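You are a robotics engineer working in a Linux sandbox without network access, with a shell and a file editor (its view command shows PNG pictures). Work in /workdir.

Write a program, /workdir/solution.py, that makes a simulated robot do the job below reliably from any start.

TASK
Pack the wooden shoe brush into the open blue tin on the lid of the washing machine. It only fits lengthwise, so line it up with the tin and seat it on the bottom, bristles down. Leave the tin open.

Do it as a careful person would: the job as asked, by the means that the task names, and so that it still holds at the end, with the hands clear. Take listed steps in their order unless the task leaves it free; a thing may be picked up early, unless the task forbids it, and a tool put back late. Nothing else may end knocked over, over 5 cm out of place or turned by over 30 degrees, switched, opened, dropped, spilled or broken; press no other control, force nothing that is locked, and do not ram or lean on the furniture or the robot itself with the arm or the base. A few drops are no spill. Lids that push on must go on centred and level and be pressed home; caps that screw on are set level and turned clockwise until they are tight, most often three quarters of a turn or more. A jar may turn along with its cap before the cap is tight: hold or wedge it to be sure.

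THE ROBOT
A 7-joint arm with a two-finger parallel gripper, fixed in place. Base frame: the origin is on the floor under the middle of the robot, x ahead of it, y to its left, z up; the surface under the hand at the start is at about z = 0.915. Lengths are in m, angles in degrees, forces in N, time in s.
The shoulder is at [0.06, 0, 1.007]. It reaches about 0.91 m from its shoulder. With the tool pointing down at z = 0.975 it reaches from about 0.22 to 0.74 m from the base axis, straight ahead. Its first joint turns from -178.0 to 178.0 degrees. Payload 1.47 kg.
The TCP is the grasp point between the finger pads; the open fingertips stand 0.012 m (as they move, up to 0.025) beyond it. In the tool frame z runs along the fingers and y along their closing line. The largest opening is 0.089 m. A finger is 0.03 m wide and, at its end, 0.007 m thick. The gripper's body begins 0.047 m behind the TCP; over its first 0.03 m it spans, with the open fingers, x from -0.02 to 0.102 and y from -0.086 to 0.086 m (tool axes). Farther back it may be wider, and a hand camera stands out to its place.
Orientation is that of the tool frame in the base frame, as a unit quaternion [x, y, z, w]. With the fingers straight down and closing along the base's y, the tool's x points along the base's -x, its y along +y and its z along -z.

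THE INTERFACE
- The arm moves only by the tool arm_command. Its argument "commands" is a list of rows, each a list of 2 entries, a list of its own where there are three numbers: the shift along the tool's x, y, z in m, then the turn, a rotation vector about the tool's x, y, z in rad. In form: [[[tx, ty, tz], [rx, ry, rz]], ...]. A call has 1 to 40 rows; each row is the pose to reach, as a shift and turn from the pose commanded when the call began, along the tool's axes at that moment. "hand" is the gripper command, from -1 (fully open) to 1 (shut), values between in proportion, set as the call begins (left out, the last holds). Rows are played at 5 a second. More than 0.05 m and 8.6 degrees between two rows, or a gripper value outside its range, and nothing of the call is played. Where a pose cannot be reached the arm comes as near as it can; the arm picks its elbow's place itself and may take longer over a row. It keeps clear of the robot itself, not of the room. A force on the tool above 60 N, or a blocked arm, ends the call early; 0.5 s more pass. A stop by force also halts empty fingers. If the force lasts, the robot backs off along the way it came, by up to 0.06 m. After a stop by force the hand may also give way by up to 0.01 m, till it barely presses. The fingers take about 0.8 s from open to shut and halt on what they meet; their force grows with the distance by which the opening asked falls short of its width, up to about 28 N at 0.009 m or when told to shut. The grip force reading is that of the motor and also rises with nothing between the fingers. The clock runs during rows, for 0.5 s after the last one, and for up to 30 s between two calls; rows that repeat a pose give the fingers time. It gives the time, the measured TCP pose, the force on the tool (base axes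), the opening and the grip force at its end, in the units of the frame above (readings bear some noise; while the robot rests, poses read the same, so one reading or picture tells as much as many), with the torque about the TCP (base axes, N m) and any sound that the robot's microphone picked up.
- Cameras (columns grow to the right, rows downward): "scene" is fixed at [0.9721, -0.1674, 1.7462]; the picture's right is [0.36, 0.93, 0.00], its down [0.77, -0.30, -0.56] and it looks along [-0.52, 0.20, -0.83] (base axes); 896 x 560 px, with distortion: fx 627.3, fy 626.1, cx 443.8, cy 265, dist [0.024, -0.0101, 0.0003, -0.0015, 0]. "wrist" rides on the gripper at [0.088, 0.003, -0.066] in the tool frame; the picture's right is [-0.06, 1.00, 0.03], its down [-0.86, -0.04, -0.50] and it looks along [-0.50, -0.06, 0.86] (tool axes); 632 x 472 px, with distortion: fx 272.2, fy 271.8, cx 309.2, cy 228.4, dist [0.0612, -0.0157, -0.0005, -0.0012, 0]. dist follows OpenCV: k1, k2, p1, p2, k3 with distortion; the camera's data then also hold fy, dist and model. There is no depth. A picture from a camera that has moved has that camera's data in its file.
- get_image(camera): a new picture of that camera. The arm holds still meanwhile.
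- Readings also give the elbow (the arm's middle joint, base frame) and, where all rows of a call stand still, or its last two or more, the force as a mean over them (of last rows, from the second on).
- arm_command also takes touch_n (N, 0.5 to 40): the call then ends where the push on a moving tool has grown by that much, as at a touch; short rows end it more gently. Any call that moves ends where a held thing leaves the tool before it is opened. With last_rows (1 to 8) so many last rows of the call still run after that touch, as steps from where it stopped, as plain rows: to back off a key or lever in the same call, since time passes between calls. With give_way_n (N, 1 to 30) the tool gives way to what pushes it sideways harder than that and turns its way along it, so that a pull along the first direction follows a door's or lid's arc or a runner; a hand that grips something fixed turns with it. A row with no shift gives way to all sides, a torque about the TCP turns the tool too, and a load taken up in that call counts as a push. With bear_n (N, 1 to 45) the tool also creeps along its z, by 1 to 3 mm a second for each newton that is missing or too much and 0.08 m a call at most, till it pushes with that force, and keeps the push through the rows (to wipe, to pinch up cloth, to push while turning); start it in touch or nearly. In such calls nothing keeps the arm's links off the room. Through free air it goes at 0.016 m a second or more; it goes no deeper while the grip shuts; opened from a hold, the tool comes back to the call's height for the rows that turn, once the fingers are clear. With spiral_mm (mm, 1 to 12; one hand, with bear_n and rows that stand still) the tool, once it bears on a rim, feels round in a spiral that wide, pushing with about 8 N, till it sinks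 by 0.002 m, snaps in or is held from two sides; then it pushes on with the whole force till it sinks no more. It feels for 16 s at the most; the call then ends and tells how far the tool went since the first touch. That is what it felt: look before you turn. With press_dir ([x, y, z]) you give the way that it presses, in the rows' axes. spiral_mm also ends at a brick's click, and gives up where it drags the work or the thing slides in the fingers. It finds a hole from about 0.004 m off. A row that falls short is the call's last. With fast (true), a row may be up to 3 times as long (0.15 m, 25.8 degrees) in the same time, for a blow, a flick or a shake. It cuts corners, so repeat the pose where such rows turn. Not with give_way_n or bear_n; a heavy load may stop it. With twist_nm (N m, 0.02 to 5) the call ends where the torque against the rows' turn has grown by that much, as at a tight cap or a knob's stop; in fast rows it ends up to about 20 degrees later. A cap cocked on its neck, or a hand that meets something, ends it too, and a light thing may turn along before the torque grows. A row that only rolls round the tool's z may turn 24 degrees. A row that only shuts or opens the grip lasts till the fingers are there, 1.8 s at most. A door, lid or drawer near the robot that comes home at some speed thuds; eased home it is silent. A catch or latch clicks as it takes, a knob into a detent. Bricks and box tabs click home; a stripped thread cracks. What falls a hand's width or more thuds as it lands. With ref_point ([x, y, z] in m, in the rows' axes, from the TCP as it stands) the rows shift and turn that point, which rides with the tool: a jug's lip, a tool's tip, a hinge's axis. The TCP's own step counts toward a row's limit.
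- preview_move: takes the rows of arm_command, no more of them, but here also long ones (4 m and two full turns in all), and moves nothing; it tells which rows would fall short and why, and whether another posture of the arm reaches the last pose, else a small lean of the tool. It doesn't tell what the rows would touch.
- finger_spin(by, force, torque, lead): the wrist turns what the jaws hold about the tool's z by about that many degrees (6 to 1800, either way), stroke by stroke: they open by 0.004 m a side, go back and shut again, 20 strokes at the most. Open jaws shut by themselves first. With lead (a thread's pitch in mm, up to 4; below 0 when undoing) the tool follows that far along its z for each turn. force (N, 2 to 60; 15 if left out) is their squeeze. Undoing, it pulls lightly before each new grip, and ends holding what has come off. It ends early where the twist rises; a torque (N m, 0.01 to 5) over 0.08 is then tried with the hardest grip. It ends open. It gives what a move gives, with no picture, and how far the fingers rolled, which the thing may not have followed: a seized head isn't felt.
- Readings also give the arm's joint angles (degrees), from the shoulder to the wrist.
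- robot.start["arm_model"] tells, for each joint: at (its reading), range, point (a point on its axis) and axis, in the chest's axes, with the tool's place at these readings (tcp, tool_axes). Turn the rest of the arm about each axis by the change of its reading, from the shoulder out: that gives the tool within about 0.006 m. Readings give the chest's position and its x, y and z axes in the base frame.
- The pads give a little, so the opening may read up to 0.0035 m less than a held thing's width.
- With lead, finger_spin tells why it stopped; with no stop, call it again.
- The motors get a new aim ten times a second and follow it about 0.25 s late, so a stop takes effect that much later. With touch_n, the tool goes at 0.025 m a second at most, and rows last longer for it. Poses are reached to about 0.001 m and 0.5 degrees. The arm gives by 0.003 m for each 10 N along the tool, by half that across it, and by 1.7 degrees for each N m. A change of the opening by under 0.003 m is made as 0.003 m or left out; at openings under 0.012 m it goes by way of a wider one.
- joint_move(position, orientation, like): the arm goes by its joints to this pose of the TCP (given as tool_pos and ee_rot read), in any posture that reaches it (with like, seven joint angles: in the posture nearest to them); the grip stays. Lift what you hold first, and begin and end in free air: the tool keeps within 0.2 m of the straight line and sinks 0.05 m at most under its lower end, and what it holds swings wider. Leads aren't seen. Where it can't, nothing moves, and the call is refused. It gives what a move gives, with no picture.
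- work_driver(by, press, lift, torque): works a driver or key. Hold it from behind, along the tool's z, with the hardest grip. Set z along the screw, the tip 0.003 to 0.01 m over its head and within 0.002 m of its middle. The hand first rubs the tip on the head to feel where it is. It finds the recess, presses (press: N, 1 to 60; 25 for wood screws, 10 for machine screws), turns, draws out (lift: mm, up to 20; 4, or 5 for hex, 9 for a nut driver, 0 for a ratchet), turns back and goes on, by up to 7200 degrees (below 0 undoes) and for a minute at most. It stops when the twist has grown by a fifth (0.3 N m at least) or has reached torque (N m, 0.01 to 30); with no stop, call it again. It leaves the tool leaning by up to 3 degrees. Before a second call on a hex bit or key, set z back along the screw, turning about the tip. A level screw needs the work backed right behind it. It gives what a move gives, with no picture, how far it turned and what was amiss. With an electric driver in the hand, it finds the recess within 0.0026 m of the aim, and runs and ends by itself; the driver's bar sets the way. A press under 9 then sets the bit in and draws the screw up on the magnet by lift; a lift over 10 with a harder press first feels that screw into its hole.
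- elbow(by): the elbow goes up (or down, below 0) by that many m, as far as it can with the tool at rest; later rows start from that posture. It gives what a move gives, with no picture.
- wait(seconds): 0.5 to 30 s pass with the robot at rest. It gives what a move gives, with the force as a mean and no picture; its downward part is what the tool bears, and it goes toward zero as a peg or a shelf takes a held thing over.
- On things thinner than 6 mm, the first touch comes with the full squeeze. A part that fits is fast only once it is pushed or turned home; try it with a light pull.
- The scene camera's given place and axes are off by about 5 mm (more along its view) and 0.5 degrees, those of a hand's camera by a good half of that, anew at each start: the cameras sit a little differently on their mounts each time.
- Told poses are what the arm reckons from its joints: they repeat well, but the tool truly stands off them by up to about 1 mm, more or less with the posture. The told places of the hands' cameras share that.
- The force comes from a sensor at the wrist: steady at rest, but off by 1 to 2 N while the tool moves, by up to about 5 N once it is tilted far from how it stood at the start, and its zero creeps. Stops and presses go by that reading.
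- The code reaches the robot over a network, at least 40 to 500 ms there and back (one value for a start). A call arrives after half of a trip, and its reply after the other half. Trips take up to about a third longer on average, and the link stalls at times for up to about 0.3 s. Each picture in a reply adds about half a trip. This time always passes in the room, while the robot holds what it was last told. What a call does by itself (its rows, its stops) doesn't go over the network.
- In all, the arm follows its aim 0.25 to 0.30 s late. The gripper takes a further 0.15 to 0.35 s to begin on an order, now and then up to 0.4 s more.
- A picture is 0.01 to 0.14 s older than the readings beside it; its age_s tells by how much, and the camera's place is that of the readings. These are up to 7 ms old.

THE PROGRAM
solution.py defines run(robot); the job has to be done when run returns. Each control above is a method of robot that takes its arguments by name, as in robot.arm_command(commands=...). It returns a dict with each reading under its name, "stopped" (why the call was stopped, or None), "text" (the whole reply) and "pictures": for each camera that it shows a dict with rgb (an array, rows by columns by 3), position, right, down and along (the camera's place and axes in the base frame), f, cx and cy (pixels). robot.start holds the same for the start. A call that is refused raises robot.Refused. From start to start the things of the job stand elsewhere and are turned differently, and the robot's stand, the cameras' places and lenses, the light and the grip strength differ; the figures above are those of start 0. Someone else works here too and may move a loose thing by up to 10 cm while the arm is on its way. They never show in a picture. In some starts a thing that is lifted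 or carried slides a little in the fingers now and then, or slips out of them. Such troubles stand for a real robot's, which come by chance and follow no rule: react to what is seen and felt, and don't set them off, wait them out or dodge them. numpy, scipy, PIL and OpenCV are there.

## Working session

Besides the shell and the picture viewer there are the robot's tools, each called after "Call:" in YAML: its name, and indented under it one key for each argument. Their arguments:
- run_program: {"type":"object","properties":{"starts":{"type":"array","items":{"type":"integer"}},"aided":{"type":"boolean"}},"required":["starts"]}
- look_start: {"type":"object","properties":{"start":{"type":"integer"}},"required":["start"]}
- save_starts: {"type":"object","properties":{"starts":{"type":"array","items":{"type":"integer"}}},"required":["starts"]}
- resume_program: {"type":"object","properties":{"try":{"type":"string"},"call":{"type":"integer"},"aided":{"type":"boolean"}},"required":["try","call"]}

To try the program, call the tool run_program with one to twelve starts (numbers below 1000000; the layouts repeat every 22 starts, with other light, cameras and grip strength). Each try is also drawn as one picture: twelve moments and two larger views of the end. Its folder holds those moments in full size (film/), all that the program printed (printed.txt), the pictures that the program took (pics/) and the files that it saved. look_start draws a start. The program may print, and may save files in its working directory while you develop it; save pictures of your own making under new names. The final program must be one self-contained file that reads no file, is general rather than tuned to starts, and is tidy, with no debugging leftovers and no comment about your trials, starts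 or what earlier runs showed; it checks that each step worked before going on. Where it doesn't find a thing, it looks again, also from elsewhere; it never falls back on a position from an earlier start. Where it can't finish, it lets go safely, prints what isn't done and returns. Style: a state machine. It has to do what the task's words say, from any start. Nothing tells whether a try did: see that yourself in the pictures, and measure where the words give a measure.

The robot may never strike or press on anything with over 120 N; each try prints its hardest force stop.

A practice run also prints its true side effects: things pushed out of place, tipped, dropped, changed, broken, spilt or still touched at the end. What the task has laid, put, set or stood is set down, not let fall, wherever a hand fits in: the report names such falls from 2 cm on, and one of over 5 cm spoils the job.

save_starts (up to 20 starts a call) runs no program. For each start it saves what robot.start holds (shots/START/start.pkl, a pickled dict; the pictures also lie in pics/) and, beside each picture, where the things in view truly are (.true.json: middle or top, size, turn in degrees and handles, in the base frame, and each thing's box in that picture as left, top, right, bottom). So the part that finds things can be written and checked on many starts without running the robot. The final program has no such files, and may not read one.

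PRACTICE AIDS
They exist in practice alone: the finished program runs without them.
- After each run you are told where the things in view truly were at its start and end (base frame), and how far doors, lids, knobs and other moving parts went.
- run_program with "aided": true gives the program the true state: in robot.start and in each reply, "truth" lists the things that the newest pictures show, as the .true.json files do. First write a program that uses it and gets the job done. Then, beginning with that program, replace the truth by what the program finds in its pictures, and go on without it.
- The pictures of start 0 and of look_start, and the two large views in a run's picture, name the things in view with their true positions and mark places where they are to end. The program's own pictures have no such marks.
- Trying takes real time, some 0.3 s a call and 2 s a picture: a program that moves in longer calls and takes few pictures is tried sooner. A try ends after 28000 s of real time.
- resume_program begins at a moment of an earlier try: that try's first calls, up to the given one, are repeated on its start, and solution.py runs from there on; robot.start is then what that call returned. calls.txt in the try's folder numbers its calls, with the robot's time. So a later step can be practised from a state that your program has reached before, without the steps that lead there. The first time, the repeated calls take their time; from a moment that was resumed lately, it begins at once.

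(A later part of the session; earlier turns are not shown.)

```bash
cd /workdir; ls runs/003_start10 runs/003_start10/*/; for s in 10 7 9; do grep -v "^\[{" runs/003_start$s/printed.txt | cut -c1-900; echo ======; done; head -20 runs/003_start10/calls.txt | cut -c1-200
```

```text
runs/003_start10:
calls.txt
film
film.png
log.pkl
pics
printed.txt
solution.py

runs/003_start10/film/:
00_0s.png
01_5s.png
02_16s.png
03_22s.png
04_30s.png
05_35s.png
06_43s.png
07_43s.png
08_48s.png
09_49s.png
10_56s.png
11_56s.png

runs/003_start10/pics/:
000_scene.json
000_scene.png
000_wrist.json
000_wrist.png
002_wrist.json
002_wrist.png
004_wrist.json
004_wrist.png
007_wrist.json
007_wrist.png
010_wrist.json
010_wrist.png
012_wrist.json
012_wrist.png
016_wrist.json
016_wrist.png
018_wrist.json
018_wrist.png
028_wrist.json
028_wrist.png
030_wrist.json
030_wrist.png
032_wrist.json
032_wrist.png
034_scene.json
034_scene.png
036_wrist.json
036_wrist.png
039_wrist.json
039_wrist.png
040_scene.json
040_scene.png
042_wrist.json
042_wrist.png
044_scene.json
044_scene.png
046_wrist.json
046_wrist.png
049_wrist.json
049_wrist.png
050_scene.json
050_scene.png
overtin 3.2 [0.6175, -0.2354, 1.1249] [0.6, -1.0, -0.4] [0.11, 0.09, 0.0] 0.0889 0.1 [-3.8, 44.0, -55.1, 36.5, 37.4, 110.1, -141.3] None []
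   err [ 0.5 -0.4 -1.1] [0.16 0.02 0.26]
time: 3.2
tool_pos: [0.6175, -0.2354, 1.1249]
ee_rot: [0.6, 0.8, 0.001, -0.001]
force: [0.6, -1.0, -0.4]
moment: [0.11, 0.09, 0.0]
grip_width: 0.0889
gripper_force: 0.1
joint angles: [-3.8, 44.0, -55.1, 36.5, 37.4, 110.1, -141.3]
elbow: [0.2821, -0.0582, 1.1971]
joints allow a turn about the tool's z of: [320.0, -30.0]
chest position: [0.0003, -0.0001, 1.0071]
chest axes: [[1.0, -0.0002, 0.0], [0.0002, 1.0, 0.0001], [0.0, -0.0001, 1.0]]
taken dict_keys(['stopped', 'text', 'taken', 'truth', 'pictures'])
 5.0 [0.6202, -0.2478, 1.1244] [-0.1, -0.1, 0.6] [0.03, 0.0, 0.0] 0.0889 0.2 [-14.8, 49.8, -48.9, 20.3, 39.5, 115.4, -137.8] None []
   err [-21.1  71.8   8.4] [-0.23 -0.11  0.26]
 6.5 [0.6203, -0.2473, 1.1243] [0.3, -0.3, 0.3] [0.04, 0.05, 0.01] 0.0889 0.1 [-13.8, 49.2, -49.2, 21.9, 39.1, 114.8, -138.2] None []
   err [-8.6 29.3 33.3] [-28.98  -8.36   0.26]
 10.3 [0.6175, -0.2421, 1.1248] [0.0, -0.4, 0.1] [0.06, 0.0, 0.0] 0.0889 0.0 [-43.6, 59.9, 110.4, 32.7, -88.9, 125.3, -174.6] None []
   err [ 0.5 -7.1 -1.2] [  0.28  -0.41 -79.2 ]
 13.2 [0.617, -0.2339, 1.1261] [0.7, -0.6, 0.4] [0.1, 0.09, 0.0] 0.0889 0.1 [-43.5, 58.3, 105.4, 32.7, -83.5, 124.4, -115.8] None []
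   err [0.  1.1 0.1] [-0.03  0.16  0.1 ]
{'stopped': None, 'text': 'every row is in reach', 'every row is in reach': '', 'truth': [{'name': 'shoe brush', 'centre': [0.619, -0.037, 0.946], 'size': [0.11, 0.042, 0.04], 'yaw': 133.0, 'tilt': 0, 'foot_top_z': [0.926, 0.966]}, {'name': 'laces tin', 'top': [0.617, -0.235, 0.928], 'size': [0.108, 0.078], 'yaw': 106.0}, {'name': 'laces tin lid', 'centre': [0.557, -0.253, 1.033], 'handles': [[0.542, -0.257, 1.076]], 'moves': 'turns', 'axis': [0.28, -0.96, 0.0], 'pivot': [0.574, -0.248, 0.988], 'now': 110.0, 'shut_open': [0.0, 110.0]}, {'name': 'laces tin', 'centre': [0.617, -0.235, 0.956], 'size': [0.12, 0.09, 0.06], 'yaw': 106.0, 'tilt': 0, 'foot_top_z': [0.926, 0.986]}, {'name': 'washer lid', 'centre': [0.694, -0.055, 0.92], 'handles': [[0.425, -0.071, 0.923]], 'moves': 'turns', 'axis': [-0.06, 1.0, 0.0], 'pivot': [0.954, -0.04, 0.924], 'now': -0.0, 'shut_open': [0.0, 100.0]}, {'name'
overbrush 15.7 [0.6187, -0.0374, 1.1264] [0.6, -0.2, 0.3] [0.02, 0.09, 0.0] 0.0889 0.1 [-41.1, 63.9, 118.4, 58.9, -79.0, 126.5, -105.0] None []
   err [-0.3 -0.4  0.4] [-0.11  0.05 -0.03]
 17.6 [0.6189, -0.0367, 1.0255] [0.4, -0.5, 0.4] [0.07, 0.07, 0.0] 0.0889 0.0 [-50.9, 77.3, 117.8, 80.6, -80.6, 118.9, -97.6] None []
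   err [-0.1  0.3 -0.5] [-0.05 -0.11 -0.03]
 19.1 [0.6199, -0.0365, 1.0265] [0.4, 0.1, -0.1] [-0.02, 0.07, 0.0] 0.0889 0.2 [-50.7, 77.2, 117.8, 80.2, -80.5, 118.9, -97.8] None []
   err [0.9 0.5 0.5] [ 0.36 -0.03 -0.03]
hand -0.5 20.7 [0.6196, -0.037, 1.0267] [0.4, -0.1, 0.3] [0.01, 0.06, 0.0] 0.0669 0.1 [-50.9, 77.2, 117.8, 80.3, -80.5, 118.8, -97.8] None []
hand -0.25 22.2 [0.6196, -0.037, 1.0267] [0.4, 0.0, 0.3] [0.01, 0.07, 0.0] 0.0561 0.1 [-50.9, 77.2, 117.8, 80.3, -80.5, 118.8, -97.8] None []
hand 0 23.6 [0.6196, -0.0371, 1.0267] [0.5, -0.1, 0.1] [0.01, 0.09, 0.0] 0.0449 0.0 [-50.9, 77.2, 117.8, 80.3, -80.5, 118.8, -97.8] None []
hand 0.25 25.1 [0.6196, -0.037, 1.0267] [0.5, -0.2, 0.3] [0.02, 0.07, 0.0] 0.0328 0.1 [-50.9, 77.2, 117.8, 80.3, -80.5, 118.8, -97.8] None []
hand -0.6 26.7 [0.6196, -0.037, 1.0267] [0.4, -0.2, 0.1] [0.02, 0.07, 0.0] 0.0708 0.1 [-50.9, 77.2, 117.8, 80.3, -80.5, 118.8, -97.8] None []
down 29.6 [0.6188, -0.037, 0.9734] [0.3, -0.2, 0.1] [0.03, 0.03, 0.0] 0.0708 0.0 [-54.1, 82.6, 114.9, 87.8, -82.9, 115.1, -96.1] None []
   err [-0.2  0.  -0.3] [-0.15 -0.06  0.08]
hand 1 32.2 [0.6188, -0.037, 0.9738] [0.0, -0.2, 0.3] [0.04, 0.04, 0.02] 0.042 20.2 [-54.1, 82.6, 115.0, 87.8, -82.9, 115.1, -96.1] None []
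lift 34.5 [0.619, -0.0379, 1.1455] [0.2, -0.7, -0.7] [0.08, 0.03, 0.0] 0.042 20.1 [-37.9, 60.4, 116.5, 52.2, -79.0, 127.7, -107.9] None []
   err [ 0.  -0.9 -0.5] [-0.06  0.15 -0.03]
carry 37.4 [0.616, -0.2143, 1.1462] [0.2, -0.2, -0.5] [0.02, 0.03, 0.0] 0.042 19.7 [-32.8, 55.2, 104.9, 19.3, -90.7, 127.3, -117.7] None []
   err [-1.  20.7  0.2] [ 0.02 -0.16  2.71]
hover 42.5 [0.6163, -0.2351, 1.0504] [0.3, -0.2, -0.8] [0.03, 0.05, 0.0] 0.042 19.8 [-59.9, 70.2, 112.2, 61.3, -81.5, 118.2, -98.6] None []
   err [-0.7 -0.1 -0.6] [ 0.18 -0.14  0.17]
seat 48.1 [0.617, -0.2339, 0.9833] [0.4, -0.1, 0.5] [0.05, 0.09, 0.01] 0.042 19.8 [-65.8, 76.0, 108.7, 73.3, -81.5, 111.9, -94.8] stopped in row 19: the force on the tool changed by as much as was asked; the commanded pose now lies on the row's line, as far along as the tool got []
   err [ 0.   1.1 11.3] [-0.27  0.21  0.26]
time: 48.1
tool_pos: [0.617, -0.2339, 0.9833]
ee_rot: [0.6, 0.8, -0.003, 0.0]
force: [0.4, -0.1, 0.5]
moment: [0.05, 0.09, 0.01]
grip_width: 0.042
gripper_force: 19.8
joint angles: [-65.8, 76.0, 108.7, 73.3, -81.5, 111.9, -94.8]
elbow: [0.2199, -0.2349, 1.0938]
joints allow a turn about the tool's z of: [270.0, -80.0]
chest position: [0.0002, 0.0, 1.0071]
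chest axes: [[1.0, 0.0, 0.0], [0.0, 1.0, 0.0], [0.0, 0.0, 1.0]]
stopped in row 19: the force on the tool changed by as much as was asked; the commanded pose now lies on the row's line, as far along as the tool got
hand -0.101123595505618 50.6 [0.6163, -0.2353, 0.9848] [-0.1, -0.8, 2.7] [-0.01, 0.26, 0.02] 0.046 0.0 [-65.5, 75.7, 108.6, 72.7, -81.5, 112.3, -95.0] None []
up 54.9 [0.6162, -0.2358, 1.1247] [0.9, -0.2, 0.3] [0.02, 0.14, 0.01] 0.0493 0.0 [-45.5, 58.3, 104.4, 34.8, -80.7, 123.3, -109.6] None []
   err [-0.8 -0.8 -1.3] [ 0.53 -0.25 -0.15]
======
overtin 2.2 [0.5069, -0.1437, 1.1306] [0.1, 0.6, 0.1] [-0.08, 0.03, 0.0] 0.0889 0.1 [-139.6, -62.5, 57.4, 84.5, 61.0, 121.4, 175.4] None []
   err [ 0.9  0.3 -0.4] [0.05 0.1  0.05]
time: 2.2
tool_pos: [0.5069, -0.1437, 1.1306]
ee_rot: [0.469, 0.883, 0.0, -0.001]
force: [0.1, 0.6, 0.1]
moment: [-0.08, 0.03, 0.0]
grip_width: 0.0889
gripper_force: 0.1
joint angles: [-139.6, -62.5, 57.4, 84.5, 61.0, 121.4, 175.4]
elbow: [0.277, 0.1259, 1.167]
joints allow a turn about the tool's z of: [0.0, -360.0]
chest position: [0.0, 0.0001, 1.007]
chest axes: [[1.0, 0.0, 0.0], [0.0, 1.0, 0.0], [0.0, 0.0, 1.0]]
taken dict_keys(['stopped', 'text', 'taken', 'truth', 'pictures'])
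 3.7 [0.5544, -0.2175, 1.1218] [0.3, 0.1, 0.4] [-0.02, 0.05, 0.01] 0.0889 0.1 [-164.7, -70.3, 52.4, 66.7, 83.6, 131.4, 175.3] None []
   err [-0.8 -0.5  0.8] [-0.05  0.16  0.05]
 4.7 [0.5531, -0.2153, 1.1197] [0.0, 0.0, 0.2] [0.0, 0.0, 0.0] 0.0889 0.1 [-169.0, -74.5, 45.2, 66.1, 92.3, 137.9, 175.2] None []
   err [ 22.9 -35.4  23.7] [-23.97 -16.09   0.07]
 8.7 [0.5059, -0.1433, 1.1312] [0.0, 0.2, 0.2] [-0.02, 0.02, 0.0] 0.0889 0.0 [-156.6, -79.8, 37.7, 82.5, 82.7, 142.8, 43.2] None []
   err [-0.1  0.7  0.2] [0.03 0.16 0.21]
 13.1 [0.506, -0.1447, 1.1314] [-0.2, 0.3, 0.2] [-0.03, -0.04, 0.0] 0.0889 0.0 [-160.3, -82.4, 33.4, 82.5, 87.5, 146.9, 175.2] None []
   err [ 0.  -0.7  0.4] [0.   0.   5.25]
{'stopped': None, 'text': 'every row is in reach', 'every row is in reach': '', 'truth': [{'name': 'shoe brush', 'centre': [0.681, 0.145, 0.951], 'size': [0.11, 0.042, 0.04], 'yaw': -131.0, 'tilt': 0, 'foot_top_z': [0.931, 0.971]}, {'name': 'laces tin', 'top': [0.506, -0.144, 0.933], 'size': [0.108, 0.078], 'yaw': 124.0}, {'name': 'laces tin lid', 'centre': [0.455, -0.179, 1.038], 'handles': [[0.442, -0.188, 1.081]], 'moves': 'turns', 'axis': [0.57, -0.82, 0.0], 'pivot': [0.469, -0.169, 0.993], 'now': 110.0, 'shut_open': [0.0, 110.0]}, {'name': 'laces tin', 'centre': [0.506, -0.144, 0.961], 'size': [0.12, 0.09, 0.06], 'yaw': 124.0, 'tilt': 0, 'foot_top_z': [0.931, 0.991]}, {'name': 'washer lid', 'centre': [0.702, -0.016, 0.926], 'handles': [[0.433, -0.027, 0.928]], 'moves': 'turns', 'axis': [-0.04, 1.0, 0.0], 'pivot': [0.963, -0.005, 0.929], 'now': -0.0, 'shut_open': [0.0, 100.0]}, {'nam
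overbrush 16.8 [0.6576, 0.1071, 1.1315] [0.1, 0.4, 0.1] [-0.06, 0.01, 0.0] 0.0889 0.2 [-159.3, -61.0, 49.9, 21.9, 117.3, 131.2, 144.7] None []
   err [-23.4 -37.9   0.5] [  0.15  -0.06 -15.17]
 18.3 [0.6808, 0.1445, 1.0307] [-0.1, 0.3, 0.3] [-0.04, -0.01, -0.01] 0.0889 0.1 [-142.9, -81.1, 47.6, 51.9, 111.7, 128.0, 120.2] None []
   err [-0.2 -0.5 -0.3] [-0.01 -0.26  0.18]
 19.3 [0.6813, 0.1454, 1.031] [0.1, 0.3, 0.2] [-0.04, 0.02, 0.0] 0.0889 0.0 [-143.5, -80.4, 48.1, 50.3, 111.9, 128.1, 121.0] None []
   err [ 0.3  0.4 -0. ] [0.31 0.14 0.18]
hand -0.5 20.8 [0.6813, 0.1454, 1.0311] [0.1, 0.2, 0.3] [-0.01, 0.04, 0.0] 0.0669 0.1 [-143.5, -80.4, 48.1, 50.3, 111.9, 128.1, 120.9] None []
hand -0.25 22.0 [0.6813, 0.1454, 1.0311] [0.2, 0.1, 0.3] [-0.01, 0.04, 0.0] 0.0561 0.0 [-143.5, -80.4, 48.1, 50.3, 111.9, 128.1, 120.9] None []
hand 0 23.3 [0.6813, 0.1454, 1.0311] [0.1, 0.2, 0.3] [-0.02, 0.03, 0.0] 0.044 0.0 [-143.5, -80.4, 48.1, 50.3, 111.9, 128.1, 121.0] None []
hand 0.25 24.6 [0.6813, 0.1454, 1.0311] [0.1, 0.1, 0.4] [-0.01, 0.02, -0.01] 0.0328 0.1 [-143.5, -80.4, 48.1, 50.3, 111.9, 128.1, 120.9] None []
hand -0.6 26.0 [0.6813, 0.1454, 1.0311] [0.2, 0.2, 0.3] [-0.02, 0.05, 0.0] 0.0708 0.1 [-143.5, -80.4, 48.1, 50.3, 111.9, 128.1, 121.0] None []
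down 28.7 [0.6807, 0.145, 0.9897] [0.1, -0.2, 1.3] [-0.02, 0.03, 0.0] 0.0713 0.5 [-139.9, -87.5, 47.9, 59.5, 112.0, 127.2, 118.3] stopped in row 2: the force on the tool changed by as much as was asked; the commanded pose now lies on the row's line, as far along as the tool got []
   err [-0.3  0.  11. ] [-0.04  0.36 -0.33]
hand 1 30.9 [0.681, 0.1448, 0.9893] [-0.2, 0.0, 0.0] [0.0, -0.03, 0.0] 0.0 20.6 [-139.8, -87.6, 47.9, 59.6, 111.8, 127.0, 118.2] None []
lift 32.8 [0.6793, 0.1445, 1.0862] [0.2, 0.2, 0.0] [-0.01, 0.03, -0.01] 0.0 20.4 [-158.0, -64.6, 52.2, 19.2, 118.0, 125.8, 134.1] None []
   err [ -1.7  -0.5 -64.8] [-0.16 -0.2   0.13]
carry 36.5 [0.5054, -0.1436, 1.1503] [0.5, 0.1, 0.1] [-0.02, 0.08, -0.01] 0.0 19.8 [-156.7, -75.7, 38.5, 78.5, 81.4, 142.4, 169.8] None []
   err [-0.6  0.4 -0.7] [ 0.    0.   -0.21]
hover 41.1 [0.5062, -0.144, 1.0562] [0.2, 0.2, 0.4] [-0.02, 0.04, 0.0] 0.0 20.9 [-150.9, -90.7, 41.8, 96.8, 83.3, 137.9, 165.6] None []
   err [0.2 0.  0.2] [-0.1   0.05  0.05]
seat 46.0 [0.506, -0.1432, 0.9761] [0.1, 0.5, 0.4] [-0.05, 0.01, -0.01] 0.0 21.0 [-144.1, -99.1, 49.6, 108.3, 86.4, 131.5, 165.7] None []
   err [ 0.   0.8 -0.9] [ 0.36 -0.06  0.05]
time: 46.0
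tool_pos: [0.506, -0.1432, 0.9761]
ee_rot: [0.469, 0.883, 0.003, -0.001]
force: [0.1, 0.5, 0.4]
moment: [-0.05, 0.01, -0.01]
grip_width: 0.0
gripper_force: 21.0
joint angles: [-144.1, -99.1, 49.6, 108.3, 86.4, 131.5, 165.7]
elbow: [0.3219, 0.1411, 0.9941]
joints allow a turn about the tool's z of: [10.0, -340.0]
chest position: [0.0, 0.0001, 1.007]
chest axes: [[1.0, 0.0, 0.0], [0.0, 1.0, 0.0], [0.0, 0.0, 1.0]]
hand -0.101123595505618 52.0 [0.5053, -0.1435, 0.9797] [-0.6, 0.0, 6.2] [-0.21, 0.29, -0.01] 0.0352 0.0 [-144.3, -99.0, 49.1, 107.7, 85.9, 131.6, 165.7] None []
up 56.0 [0.5057, -0.1455, 1.1281] [0.0, 0.1, 0.2] [-0.03, -0.01, -0.01] 0.0484 0.1 [-153.2, -77.4, 41.9, 83.4, 78.6, 138.7, 168.7] None []
   err [-0.3 -1.5 -2.9] [ 0.36 -0.06 -0.05]
======
overtin 4.3 [0.5722, -0.228, 1.1297] [0.2, 0.2, -0.2] [-0.03, 0.03, 0.0] 0.0888 0.0 [-161.8, -49.0, 85.4, 59.2, 54.7, 112.9, 174.0] None []
   err [ 0.2  0.  -1.3] [ 0.04  0.11 -0.16]
time: 4.3
tool_pos: [0.5722, -0.228, 1.1297]
ee_rot: [0.376, 0.927, 0.0, -0.001]
force: [0.2, 0.2, -0.2]
moment: [-0.03, 0.03, 0.0]
grip_width: 0.0888
gripper_force: 0.0
joint angles: [-161.8, -49.0, 85.4, 59.2, 54.7, 112.9, 174.0]
elbow: [0.2838, 0.0177, 1.2019]
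joints allow a turn about the tool's z of: [0.0, -360.0]
chest position: [-0.0, 0.0, 1.007]
chest axes: [[1.0, 0.0, 0.0], [0.0, 1.0, 0.0], [0.0, 0.0, 1.0]]
taken dict_keys(['stopped', 'text', 'taken', 'truth', 'pictures'])
 5.7 [0.5948, -0.2512, 1.1267] [0.1, 0.3, 0.1] [-0.06, 0.01, 0.01] 0.0888 0.1 [-175.9, -57.0, 77.3, 43.9, 73.2, 121.4, 175.7] None []
   err [-40.5  37.9   5.7] [ 0.04  0.11 -0.16]
 6.8 [0.5949, -0.2511, 1.1258] [0.2, 0.5, 0.3] [-0.07, 0.04, 0.0] 0.0888 0.1 [-175.4, -57.1, 77.2, 44.6, 73.0, 121.2, 175.5] None []
   err [-8.2  7.  29.8] [-20.87 -21.55  -0.15]
 10.8 [0.5717, -0.2283, 1.1309] [-0.2, 0.6, 0.1] [-0.08, -0.04, -0.01] 0.0888 0.0 [-162.6, -51.3, 81.6, 58.6, 58.6, 115.2, 59.7] None []
   err [-0.3 -0.3 -0.1] [ 0.16 -0.03  0.21]
 15.2 [0.5715, -0.2272, 1.1302] [0.5, 0.5, 0.0] [-0.08, 0.08, 0.0] 0.0888 0.0 [-169.9, -67.6, 54.0, 57.6, 87.4, 131.4, 175.2] None []
   err [-0.5  0.8 -0.8] [-0.19  0.13 17.68]
{'stopped': None, 'text': 'would fall short: row 2 (row 2: joint 1 at its end (1 is at the shoulder); short by 0.151 m and 0.0 degrees; another posture of the arm reaches the last pose)', 'would fall short': 'row 2 (row 2: joint 1 at its end (1 is at the shoulder); short by 0.151 m and 0.0 degrees; another posture of the arm reaches the last pose)', 'truth': [{'name': 'shoe brush', 'centre': [0.515, -0.053, 0.951], 'size': [0.11, 0.042, 0.04], 'yaw': 117.0, 'tilt': 0, 'foot_top_z': [0.931, 0.971]}, {'name': 'laces tin', 'top': [0.572, -0.228, 0.933], 'size': [0.108, 0.078], 'yaw': -44.0}, {'name': 'laces tin lid', 'centre': [0.615, -0.183, 1.038], 'handles': [[0.626, -0.172, 1.081]], 'moves': 'turns', 'axis': [-0.72, 0.69, 0.0], 'pivot': [0.603, -0.196, 0.993], 'now': 110.0, 'shut_open': [0.0, 110.0]}, {'name': 'laces tin', 'centre': [0.572, -0.228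, 0.961], 'size': [0.12, 0.09, 0.06], 'y
overbrush 16.8 [0.5588, -0.1873, 1.1291] [0.3, -0.2, -0.1] [0.02, 0.05, 0.0] 0.0888 0.1 [-166.1, -74.6, 43.1, 66.5, 92.6, 138.9, 175.4] None []
   err [  43.8 -134.3   -1.9] [-0.02  0.41  9.25]
 18.3 [0.5371, -0.1193, 1.0784] [0.3, 0.2, 0.0] [-0.02, 0.04, 0.01] 0.0888 0.0 [-152.4, -87.3, 39.8, 87.8, 87.9, 140.2, 175.4] None []
   err [ 22.1 -66.3  47.4] [-0.17  0.37  5.  ]
 19.4 [0.5332, -0.1116, 1.0714] [0.0, 0.5, 0.2] [-0.07, -0.01, 0.01] 0.0888 0.1 [-149.9, -87.7, 41.2, 89.6, 85.7, 139.1, 175.2] None []
   err [ 18.2 -58.6  40.4] [-0.03  0.83  5.  ]
hand -0.5 20.8 [0.5332, -0.1116, 1.0715] [-0.1, 0.1, 0.3] [-0.02, -0.02, 0.01] 0.067 0.0 [-149.9, -87.7, 41.2, 89.6, 85.7, 139.1, 175.2] None []
hand -0.25 22.1 [0.5332, -0.1116, 1.0715] [-0.2, 0.2, 0.0] [-0.03, -0.04, 0.01] 0.0559 0.1 [-149.9, -87.7, 41.2, 89.6, 85.7, 139.1, 175.2] None []
hand 0 23.4 [0.5332, -0.1116, 1.0715] [0.0, 0.2, 0.1] [-0.03, -0.01, 0.01] 0.044 0.0 [-149.9, -87.7, 41.2, 89.6, 85.7, 139.1, 175.2] None []
hand 0.25 24.7 [0.5332, -0.1116, 1.0715] [-0.2, 0.2, -0.1] [-0.03, -0.04, 0.01] 0.0329 0.0 [-149.9, -87.7, 41.2, 89.6, 85.7, 139.1, 175.2] None []
hand -0.6 26.2 [0.5332, -0.1116, 1.0715] [-0.1, 0.0, -0.1] [0.0, -0.02, 0.0] 0.0707 0.2 [-149.9, -87.7, 41.2, 89.6, 85.7, 139.1, 175.2] None []
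down 27.5 [0.5313, -0.105, 1.0601] [0.0, 0.2, 0.3] [-0.04, 0.0, 0.01] 0.0707 0.1 [-150.2, -91.3, 39.1, 92.3, 88.0, 141.2, 175.4] None []
   err [ 16.3 -52.   81.4] [0.03 0.92 4.49]
hand 1 29.6 [0.5313, -0.105, 1.0602] [0.0, 0.2, 0.2] [-0.02, 0.01, 0.01] 0.0 22.4 [-150.2, -91.3, 39.1, 92.3, 88.0, 141.2, 175.4] None []
lift 30.8 [0.5301, -0.1032, 1.0621] [-0.3, -0.1, -0.2] [0.0, -0.05, 0.0] 0.0 22.7 [-150.0, -91.2, 38.9, 92.3, 87.8, 141.4, 175.4] None []
   err [ 15.1 -50.2 -88.9] [-0.13  0.89  4.59]
carry 32.7 [0.5719, -0.2278, 1.1503] [0.2, 0.4, -0.9] [-0.06, 0.02, 0.0] 0.0 22.7 [-175.6, -65.3, 50.8, 49.2, 94.0, 135.3, 171.6] None []
   err [-0.1  0.2 -0.7] [-0.04  0.51  0.1 ]
hover 37.4 [0.5726, -0.2288, 1.0567] [0.3, 0.2, -0.2] [-0.02, 0.04, 0.0] 0.0 22.3 [-164.8, -81.5, 50.5, 75.1, 91.8, 130.1, 161.9] None []
   err [ 0.6 -0.8  0.7] [-0.02 -0.36 -0.16]
seat 42.6 [0.5721, -0.2278, 0.9771] [-0.3, 0.4, 0.4] [-0.09, -0.03, 0.0] 0.0 23.5 [-159.8, -92.1, 53.7, 87.2, 94.6, 126.1, 159.3] None []
   err [0.1 0.2 0.1] [-0.11  0.04 -0.05]
time: 42.6
tool_pos: [0.5721, -0.2278, 0.9771]
ee_rot: [0.375, 0.927, -0.001, 0.0]
force: [-0.3, 0.4, 0.4]
moment: [-0.09, -0.03, 0.0]
grip_width: 0.0
gripper_force: 23.5
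joint angles: [-159.8, -92.1, 53.7, 87.2, 94.6, 126.1, 159.3]
elbow: [0.35, 0.0621, 1.0271]
joints allow a turn about the tool's z of: [10.0, -340.0]
chest position: [-0.0, 0.0, 1.007]
chest axes: [[1.0, 0.0, 0.0], [0.0, 1.0, 0.0], [0.0, 0.0, 1.0]]
hand -0.101123595505618 48.7 [0.5723, -0.2273, 0.9803] [1.0, 1.4, 5.0] [0.21, -0.23, 0.01] 0.0363 0.1 [-159.8, -91.6, 53.7, 87.3, 94.8, 126.3, 159.3] None []
up 52.9 [0.5732, -0.2268, 1.128] [0.0, 0.4, -0.3] [-0.06, 0.0, 0.0] 0.0488 0.1 [-171.5, -69.4, 50.6, 56.8, 91.1, 133.5, 168.3] None []
   err [ 1.2  1.2 -3. ] [-0.68  0.77 -0.05]
======
1 3.2 s arm_command
2 3.5 s get_image
3 5.0 s arm_command
4 5.3 s get_image
5 6.5 s arm_command
6 6.8 s get_image
7 10.3 s arm_command
8 10.6 s get_image
9 13.2 s arm_command
10 13.4 s get_image
11 13.9 s preview_move
12 15.7 s arm_command
13 16.0 s get_image
14 17.6 s arm_command
15 17.9 s get_image
16 19.1 s arm_command
17 20.7 s arm_command
18 22.2 s arm_command
19 23.6 s arm_command
20 25.1 s arm_command
```

View /workdir/runs/003_start10/film.png

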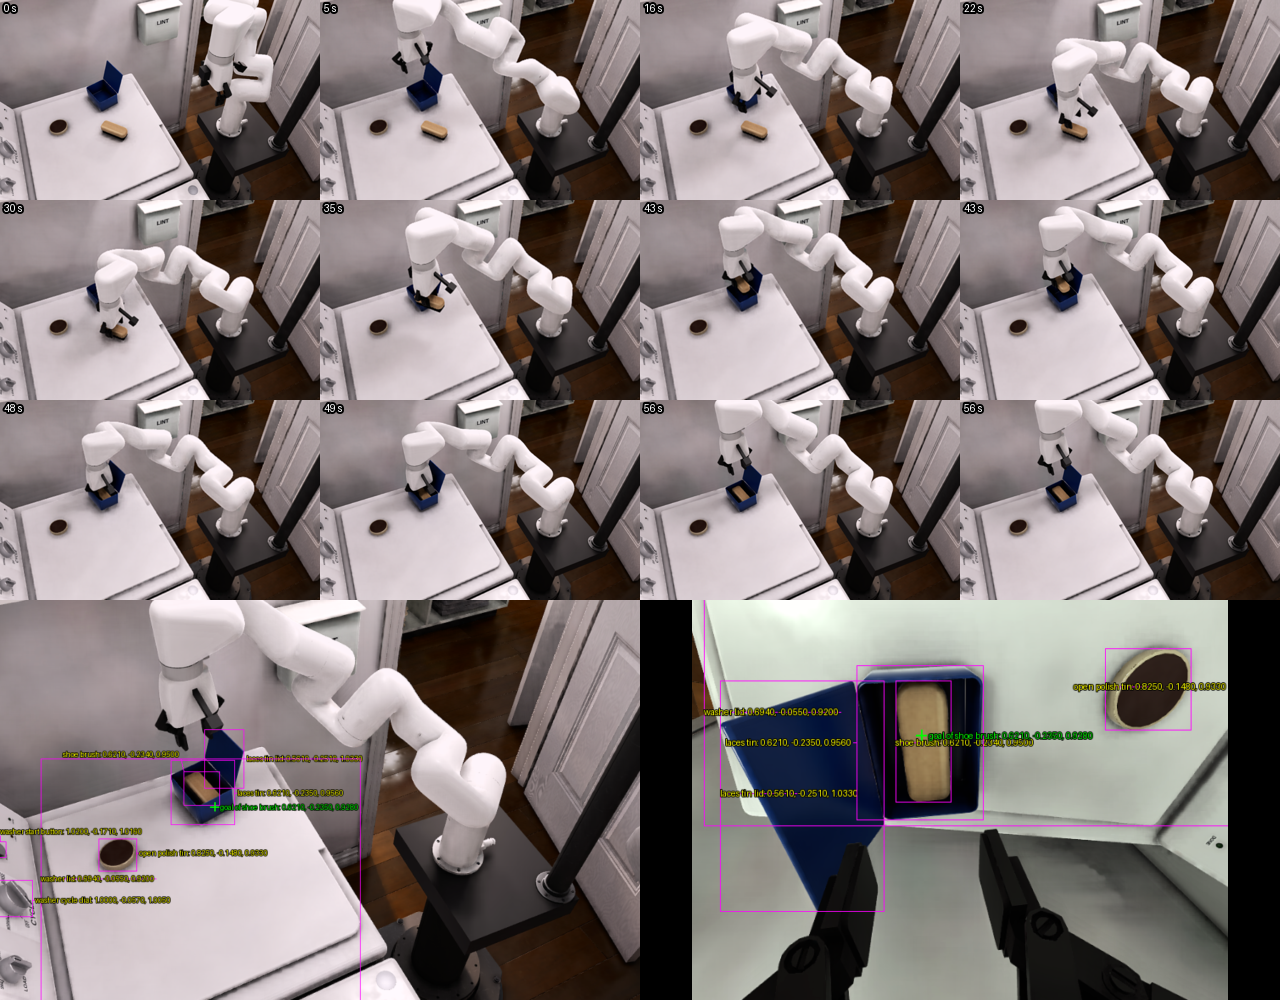

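```bash
cd /workdir; python3 -c "
import cv2,numpy as np,pickle
L=pickle.load(open('runs/003_start10/log.pkl','rb'))
ims=[]
for tag,o,l in L:
    print(tag,l['tool_pos'],[(t['name'],t['centre'],t.get('tilt'),t.get('foot_top_z')) for t in o['truth'] if 'centre' in t and t['name'] in('shoe brush','laces tin')])
    if 'wrist' in o['pictures']:
        im=o['pictures']['wrist']['rgb'][...,::-1].copy(); cv2.putText(im,tag,(5,20),0,.7,(0,0,255),2); ims.append(im)
ims=[ims[i] for i in (0,5,6,7,8,9,10,11,12)]
cv2.imwrite('m.png',np.vstack([np.hstack(ims[r*3:r*3+3]) for r in range(3)]))
a=[cv2.resize(cv2.imread(f'runs/003_start10/pics/{n}_scene.png')[60:340,190:400],None,fx=4,fy=4,interpolation=cv2.INTER_CUBIC) for n in ('040','044')]
cv2.imwrite('m2.png',(255*(np.hstack(a)/255.)**.6).astype(np.uint8))
"
```

```text
tin0 [0.6175, -0.2354, 1.1249] [('shoe brush', [0.619, -0.037, 0.946], 0, [0.926, 0.966]), ('laces tin', [0.617, -0.235, 0.956], 0, [0.926, 0.986])]
tin1 [0.6202, -0.2478, 1.1244] [('shoe brush', [0.619, -0.037, 0.946], 0, [0.926, 0.966]), ('laces tin', [0.617, -0.235, 0.956], 0, [0.926, 0.986])]
tin2 [0.6203, -0.2473, 1.1243] [('shoe brush', [0.619, -0.037, 0.946], 0, [0.926, 0.966]), ('laces tin', [0.617, -0.235, 0.956], 0, [0.926, 0.986])]
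tin3 [0.6175, -0.2421, 1.1248] [('shoe brush', [0.619, -0.037, 0.946], 0, [0.926, 0.966]), ('laces tin', [0.617, -0.235, 0.956], 0, [0.926, 0.986])]
tin4 [0.617, -0.2339, 1.1261] [('shoe brush', [0.619, -0.037, 0.946], 0, [0.926, 0.966]), ('laces tin', [0.617, -0.235, 0.956], 0, [0.926, 0.986])]
b0 [0.6187, -0.0374, 1.1264] [('shoe brush', [0.619, -0.037, 0.946], 0, [0.926, 0.966]), ('laces tin', [0.617, -0.235, 0.956], 0, [0.926, 0.986])]
b1 [0.6189, -0.0367, 1.0255] [('shoe brush', [0.619, -0.037, 0.946], 0, [0.926, 0.966]), ('laces tin', [0.617, -0.235, 0.956], 0, [0.926, 0.986])]
b2 [0.6188, -0.037, 0.9734] [('shoe brush', [0.619, -0.037, 0.946], 0, [0.926, 0.966]), ('laces tin', [0.617, -0.235, 0.956], 0, [0.926, 0.986])]
b3 [0.6188, -0.037, 0.9738] [('shoe brush', [0.618, -0.037, 0.946], 0, [0.926, 0.966]), ('laces tin', [0.617, -0.235, 0.956], 0, [0.926, 0.986])]
held [0.619, -0.0379, 1.1455] [('shoe brush', [0.619, -0.038, 1.118], 0, [1.098, 1.138]), ('laces tin', [0.617, -0.235, 0.956], 0, [0.926, 0.986])]
held [0.619, -0.0379, 1.1455] [('shoe brush', [0.619, -0.038, 1.118], 0, [1.098, 1.138]), ('laces tin', [0.617, -0.235, 0.956], 0, [0.926, 0.986])]
hover0 [0.616, -0.2143, 1.1462] [('shoe brush', [0.615, -0.215, 1.119], 0, [1.098, 1.139]), ('laces tin', [0.617, -0.235, 0.956], 0, [0.926, 0.986])]
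hover1 [0.6163, -0.2351, 1.0504] [('shoe brush', [0.616, -0.235, 1.023], 0, [1.003, 1.043]), ('laces tin', [0.617, -0.235, 0.956], 0, [0.926, 0.986])]
hover1 [0.6163, -0.2351, 1.0504] [('shoe brush', [0.616, -0.235, 1.023], 0, [1.003, 1.043]), ('laces tin', [0.617, -0.235, 0.956], 0, [0.926, 0.986])]
seat [0.617, -0.2339, 0.9833] [('shoe brush', [0.616, -0.234, 0.955], 0, [0.935, 0.976]), ('laces tin', [0.614, -0.236, 0.96], 5, [0.926, 0.993])]
seat [0.617, -0.2339, 0.9833] [('shoe brush', [0.616, -0.234, 0.956], 0, [0.935, 0.976]), ('laces tin', [0.614, -0.236, 0.96], 5, [0.926, 0.993])]
open [0.6163, -0.2353, 0.9848] [('shoe brush', [0.617, -0.235, 0.955], 7, [0.933, 0.977]), ('laces tin', [0.615, -0.236, 0.961], 7, [0.926, 0.996])]
end [0.6162, -0.2358, 1.1247] [('shoe brush', [0.621, -0.234, 0.95], 0, [0.93, 0.97]), ('laces tin', [0.621, -0.235, 0.956], 0, [0.926, 0.986])]
end [0.6162, -0.2358, 1.1247] [('shoe brush', [0.621, -0.234, 0.95], 0, [0.93, 0.97]), ('laces tin', [0.621, -0.235, 0.956], 0, [0.926, 0.986])]
```

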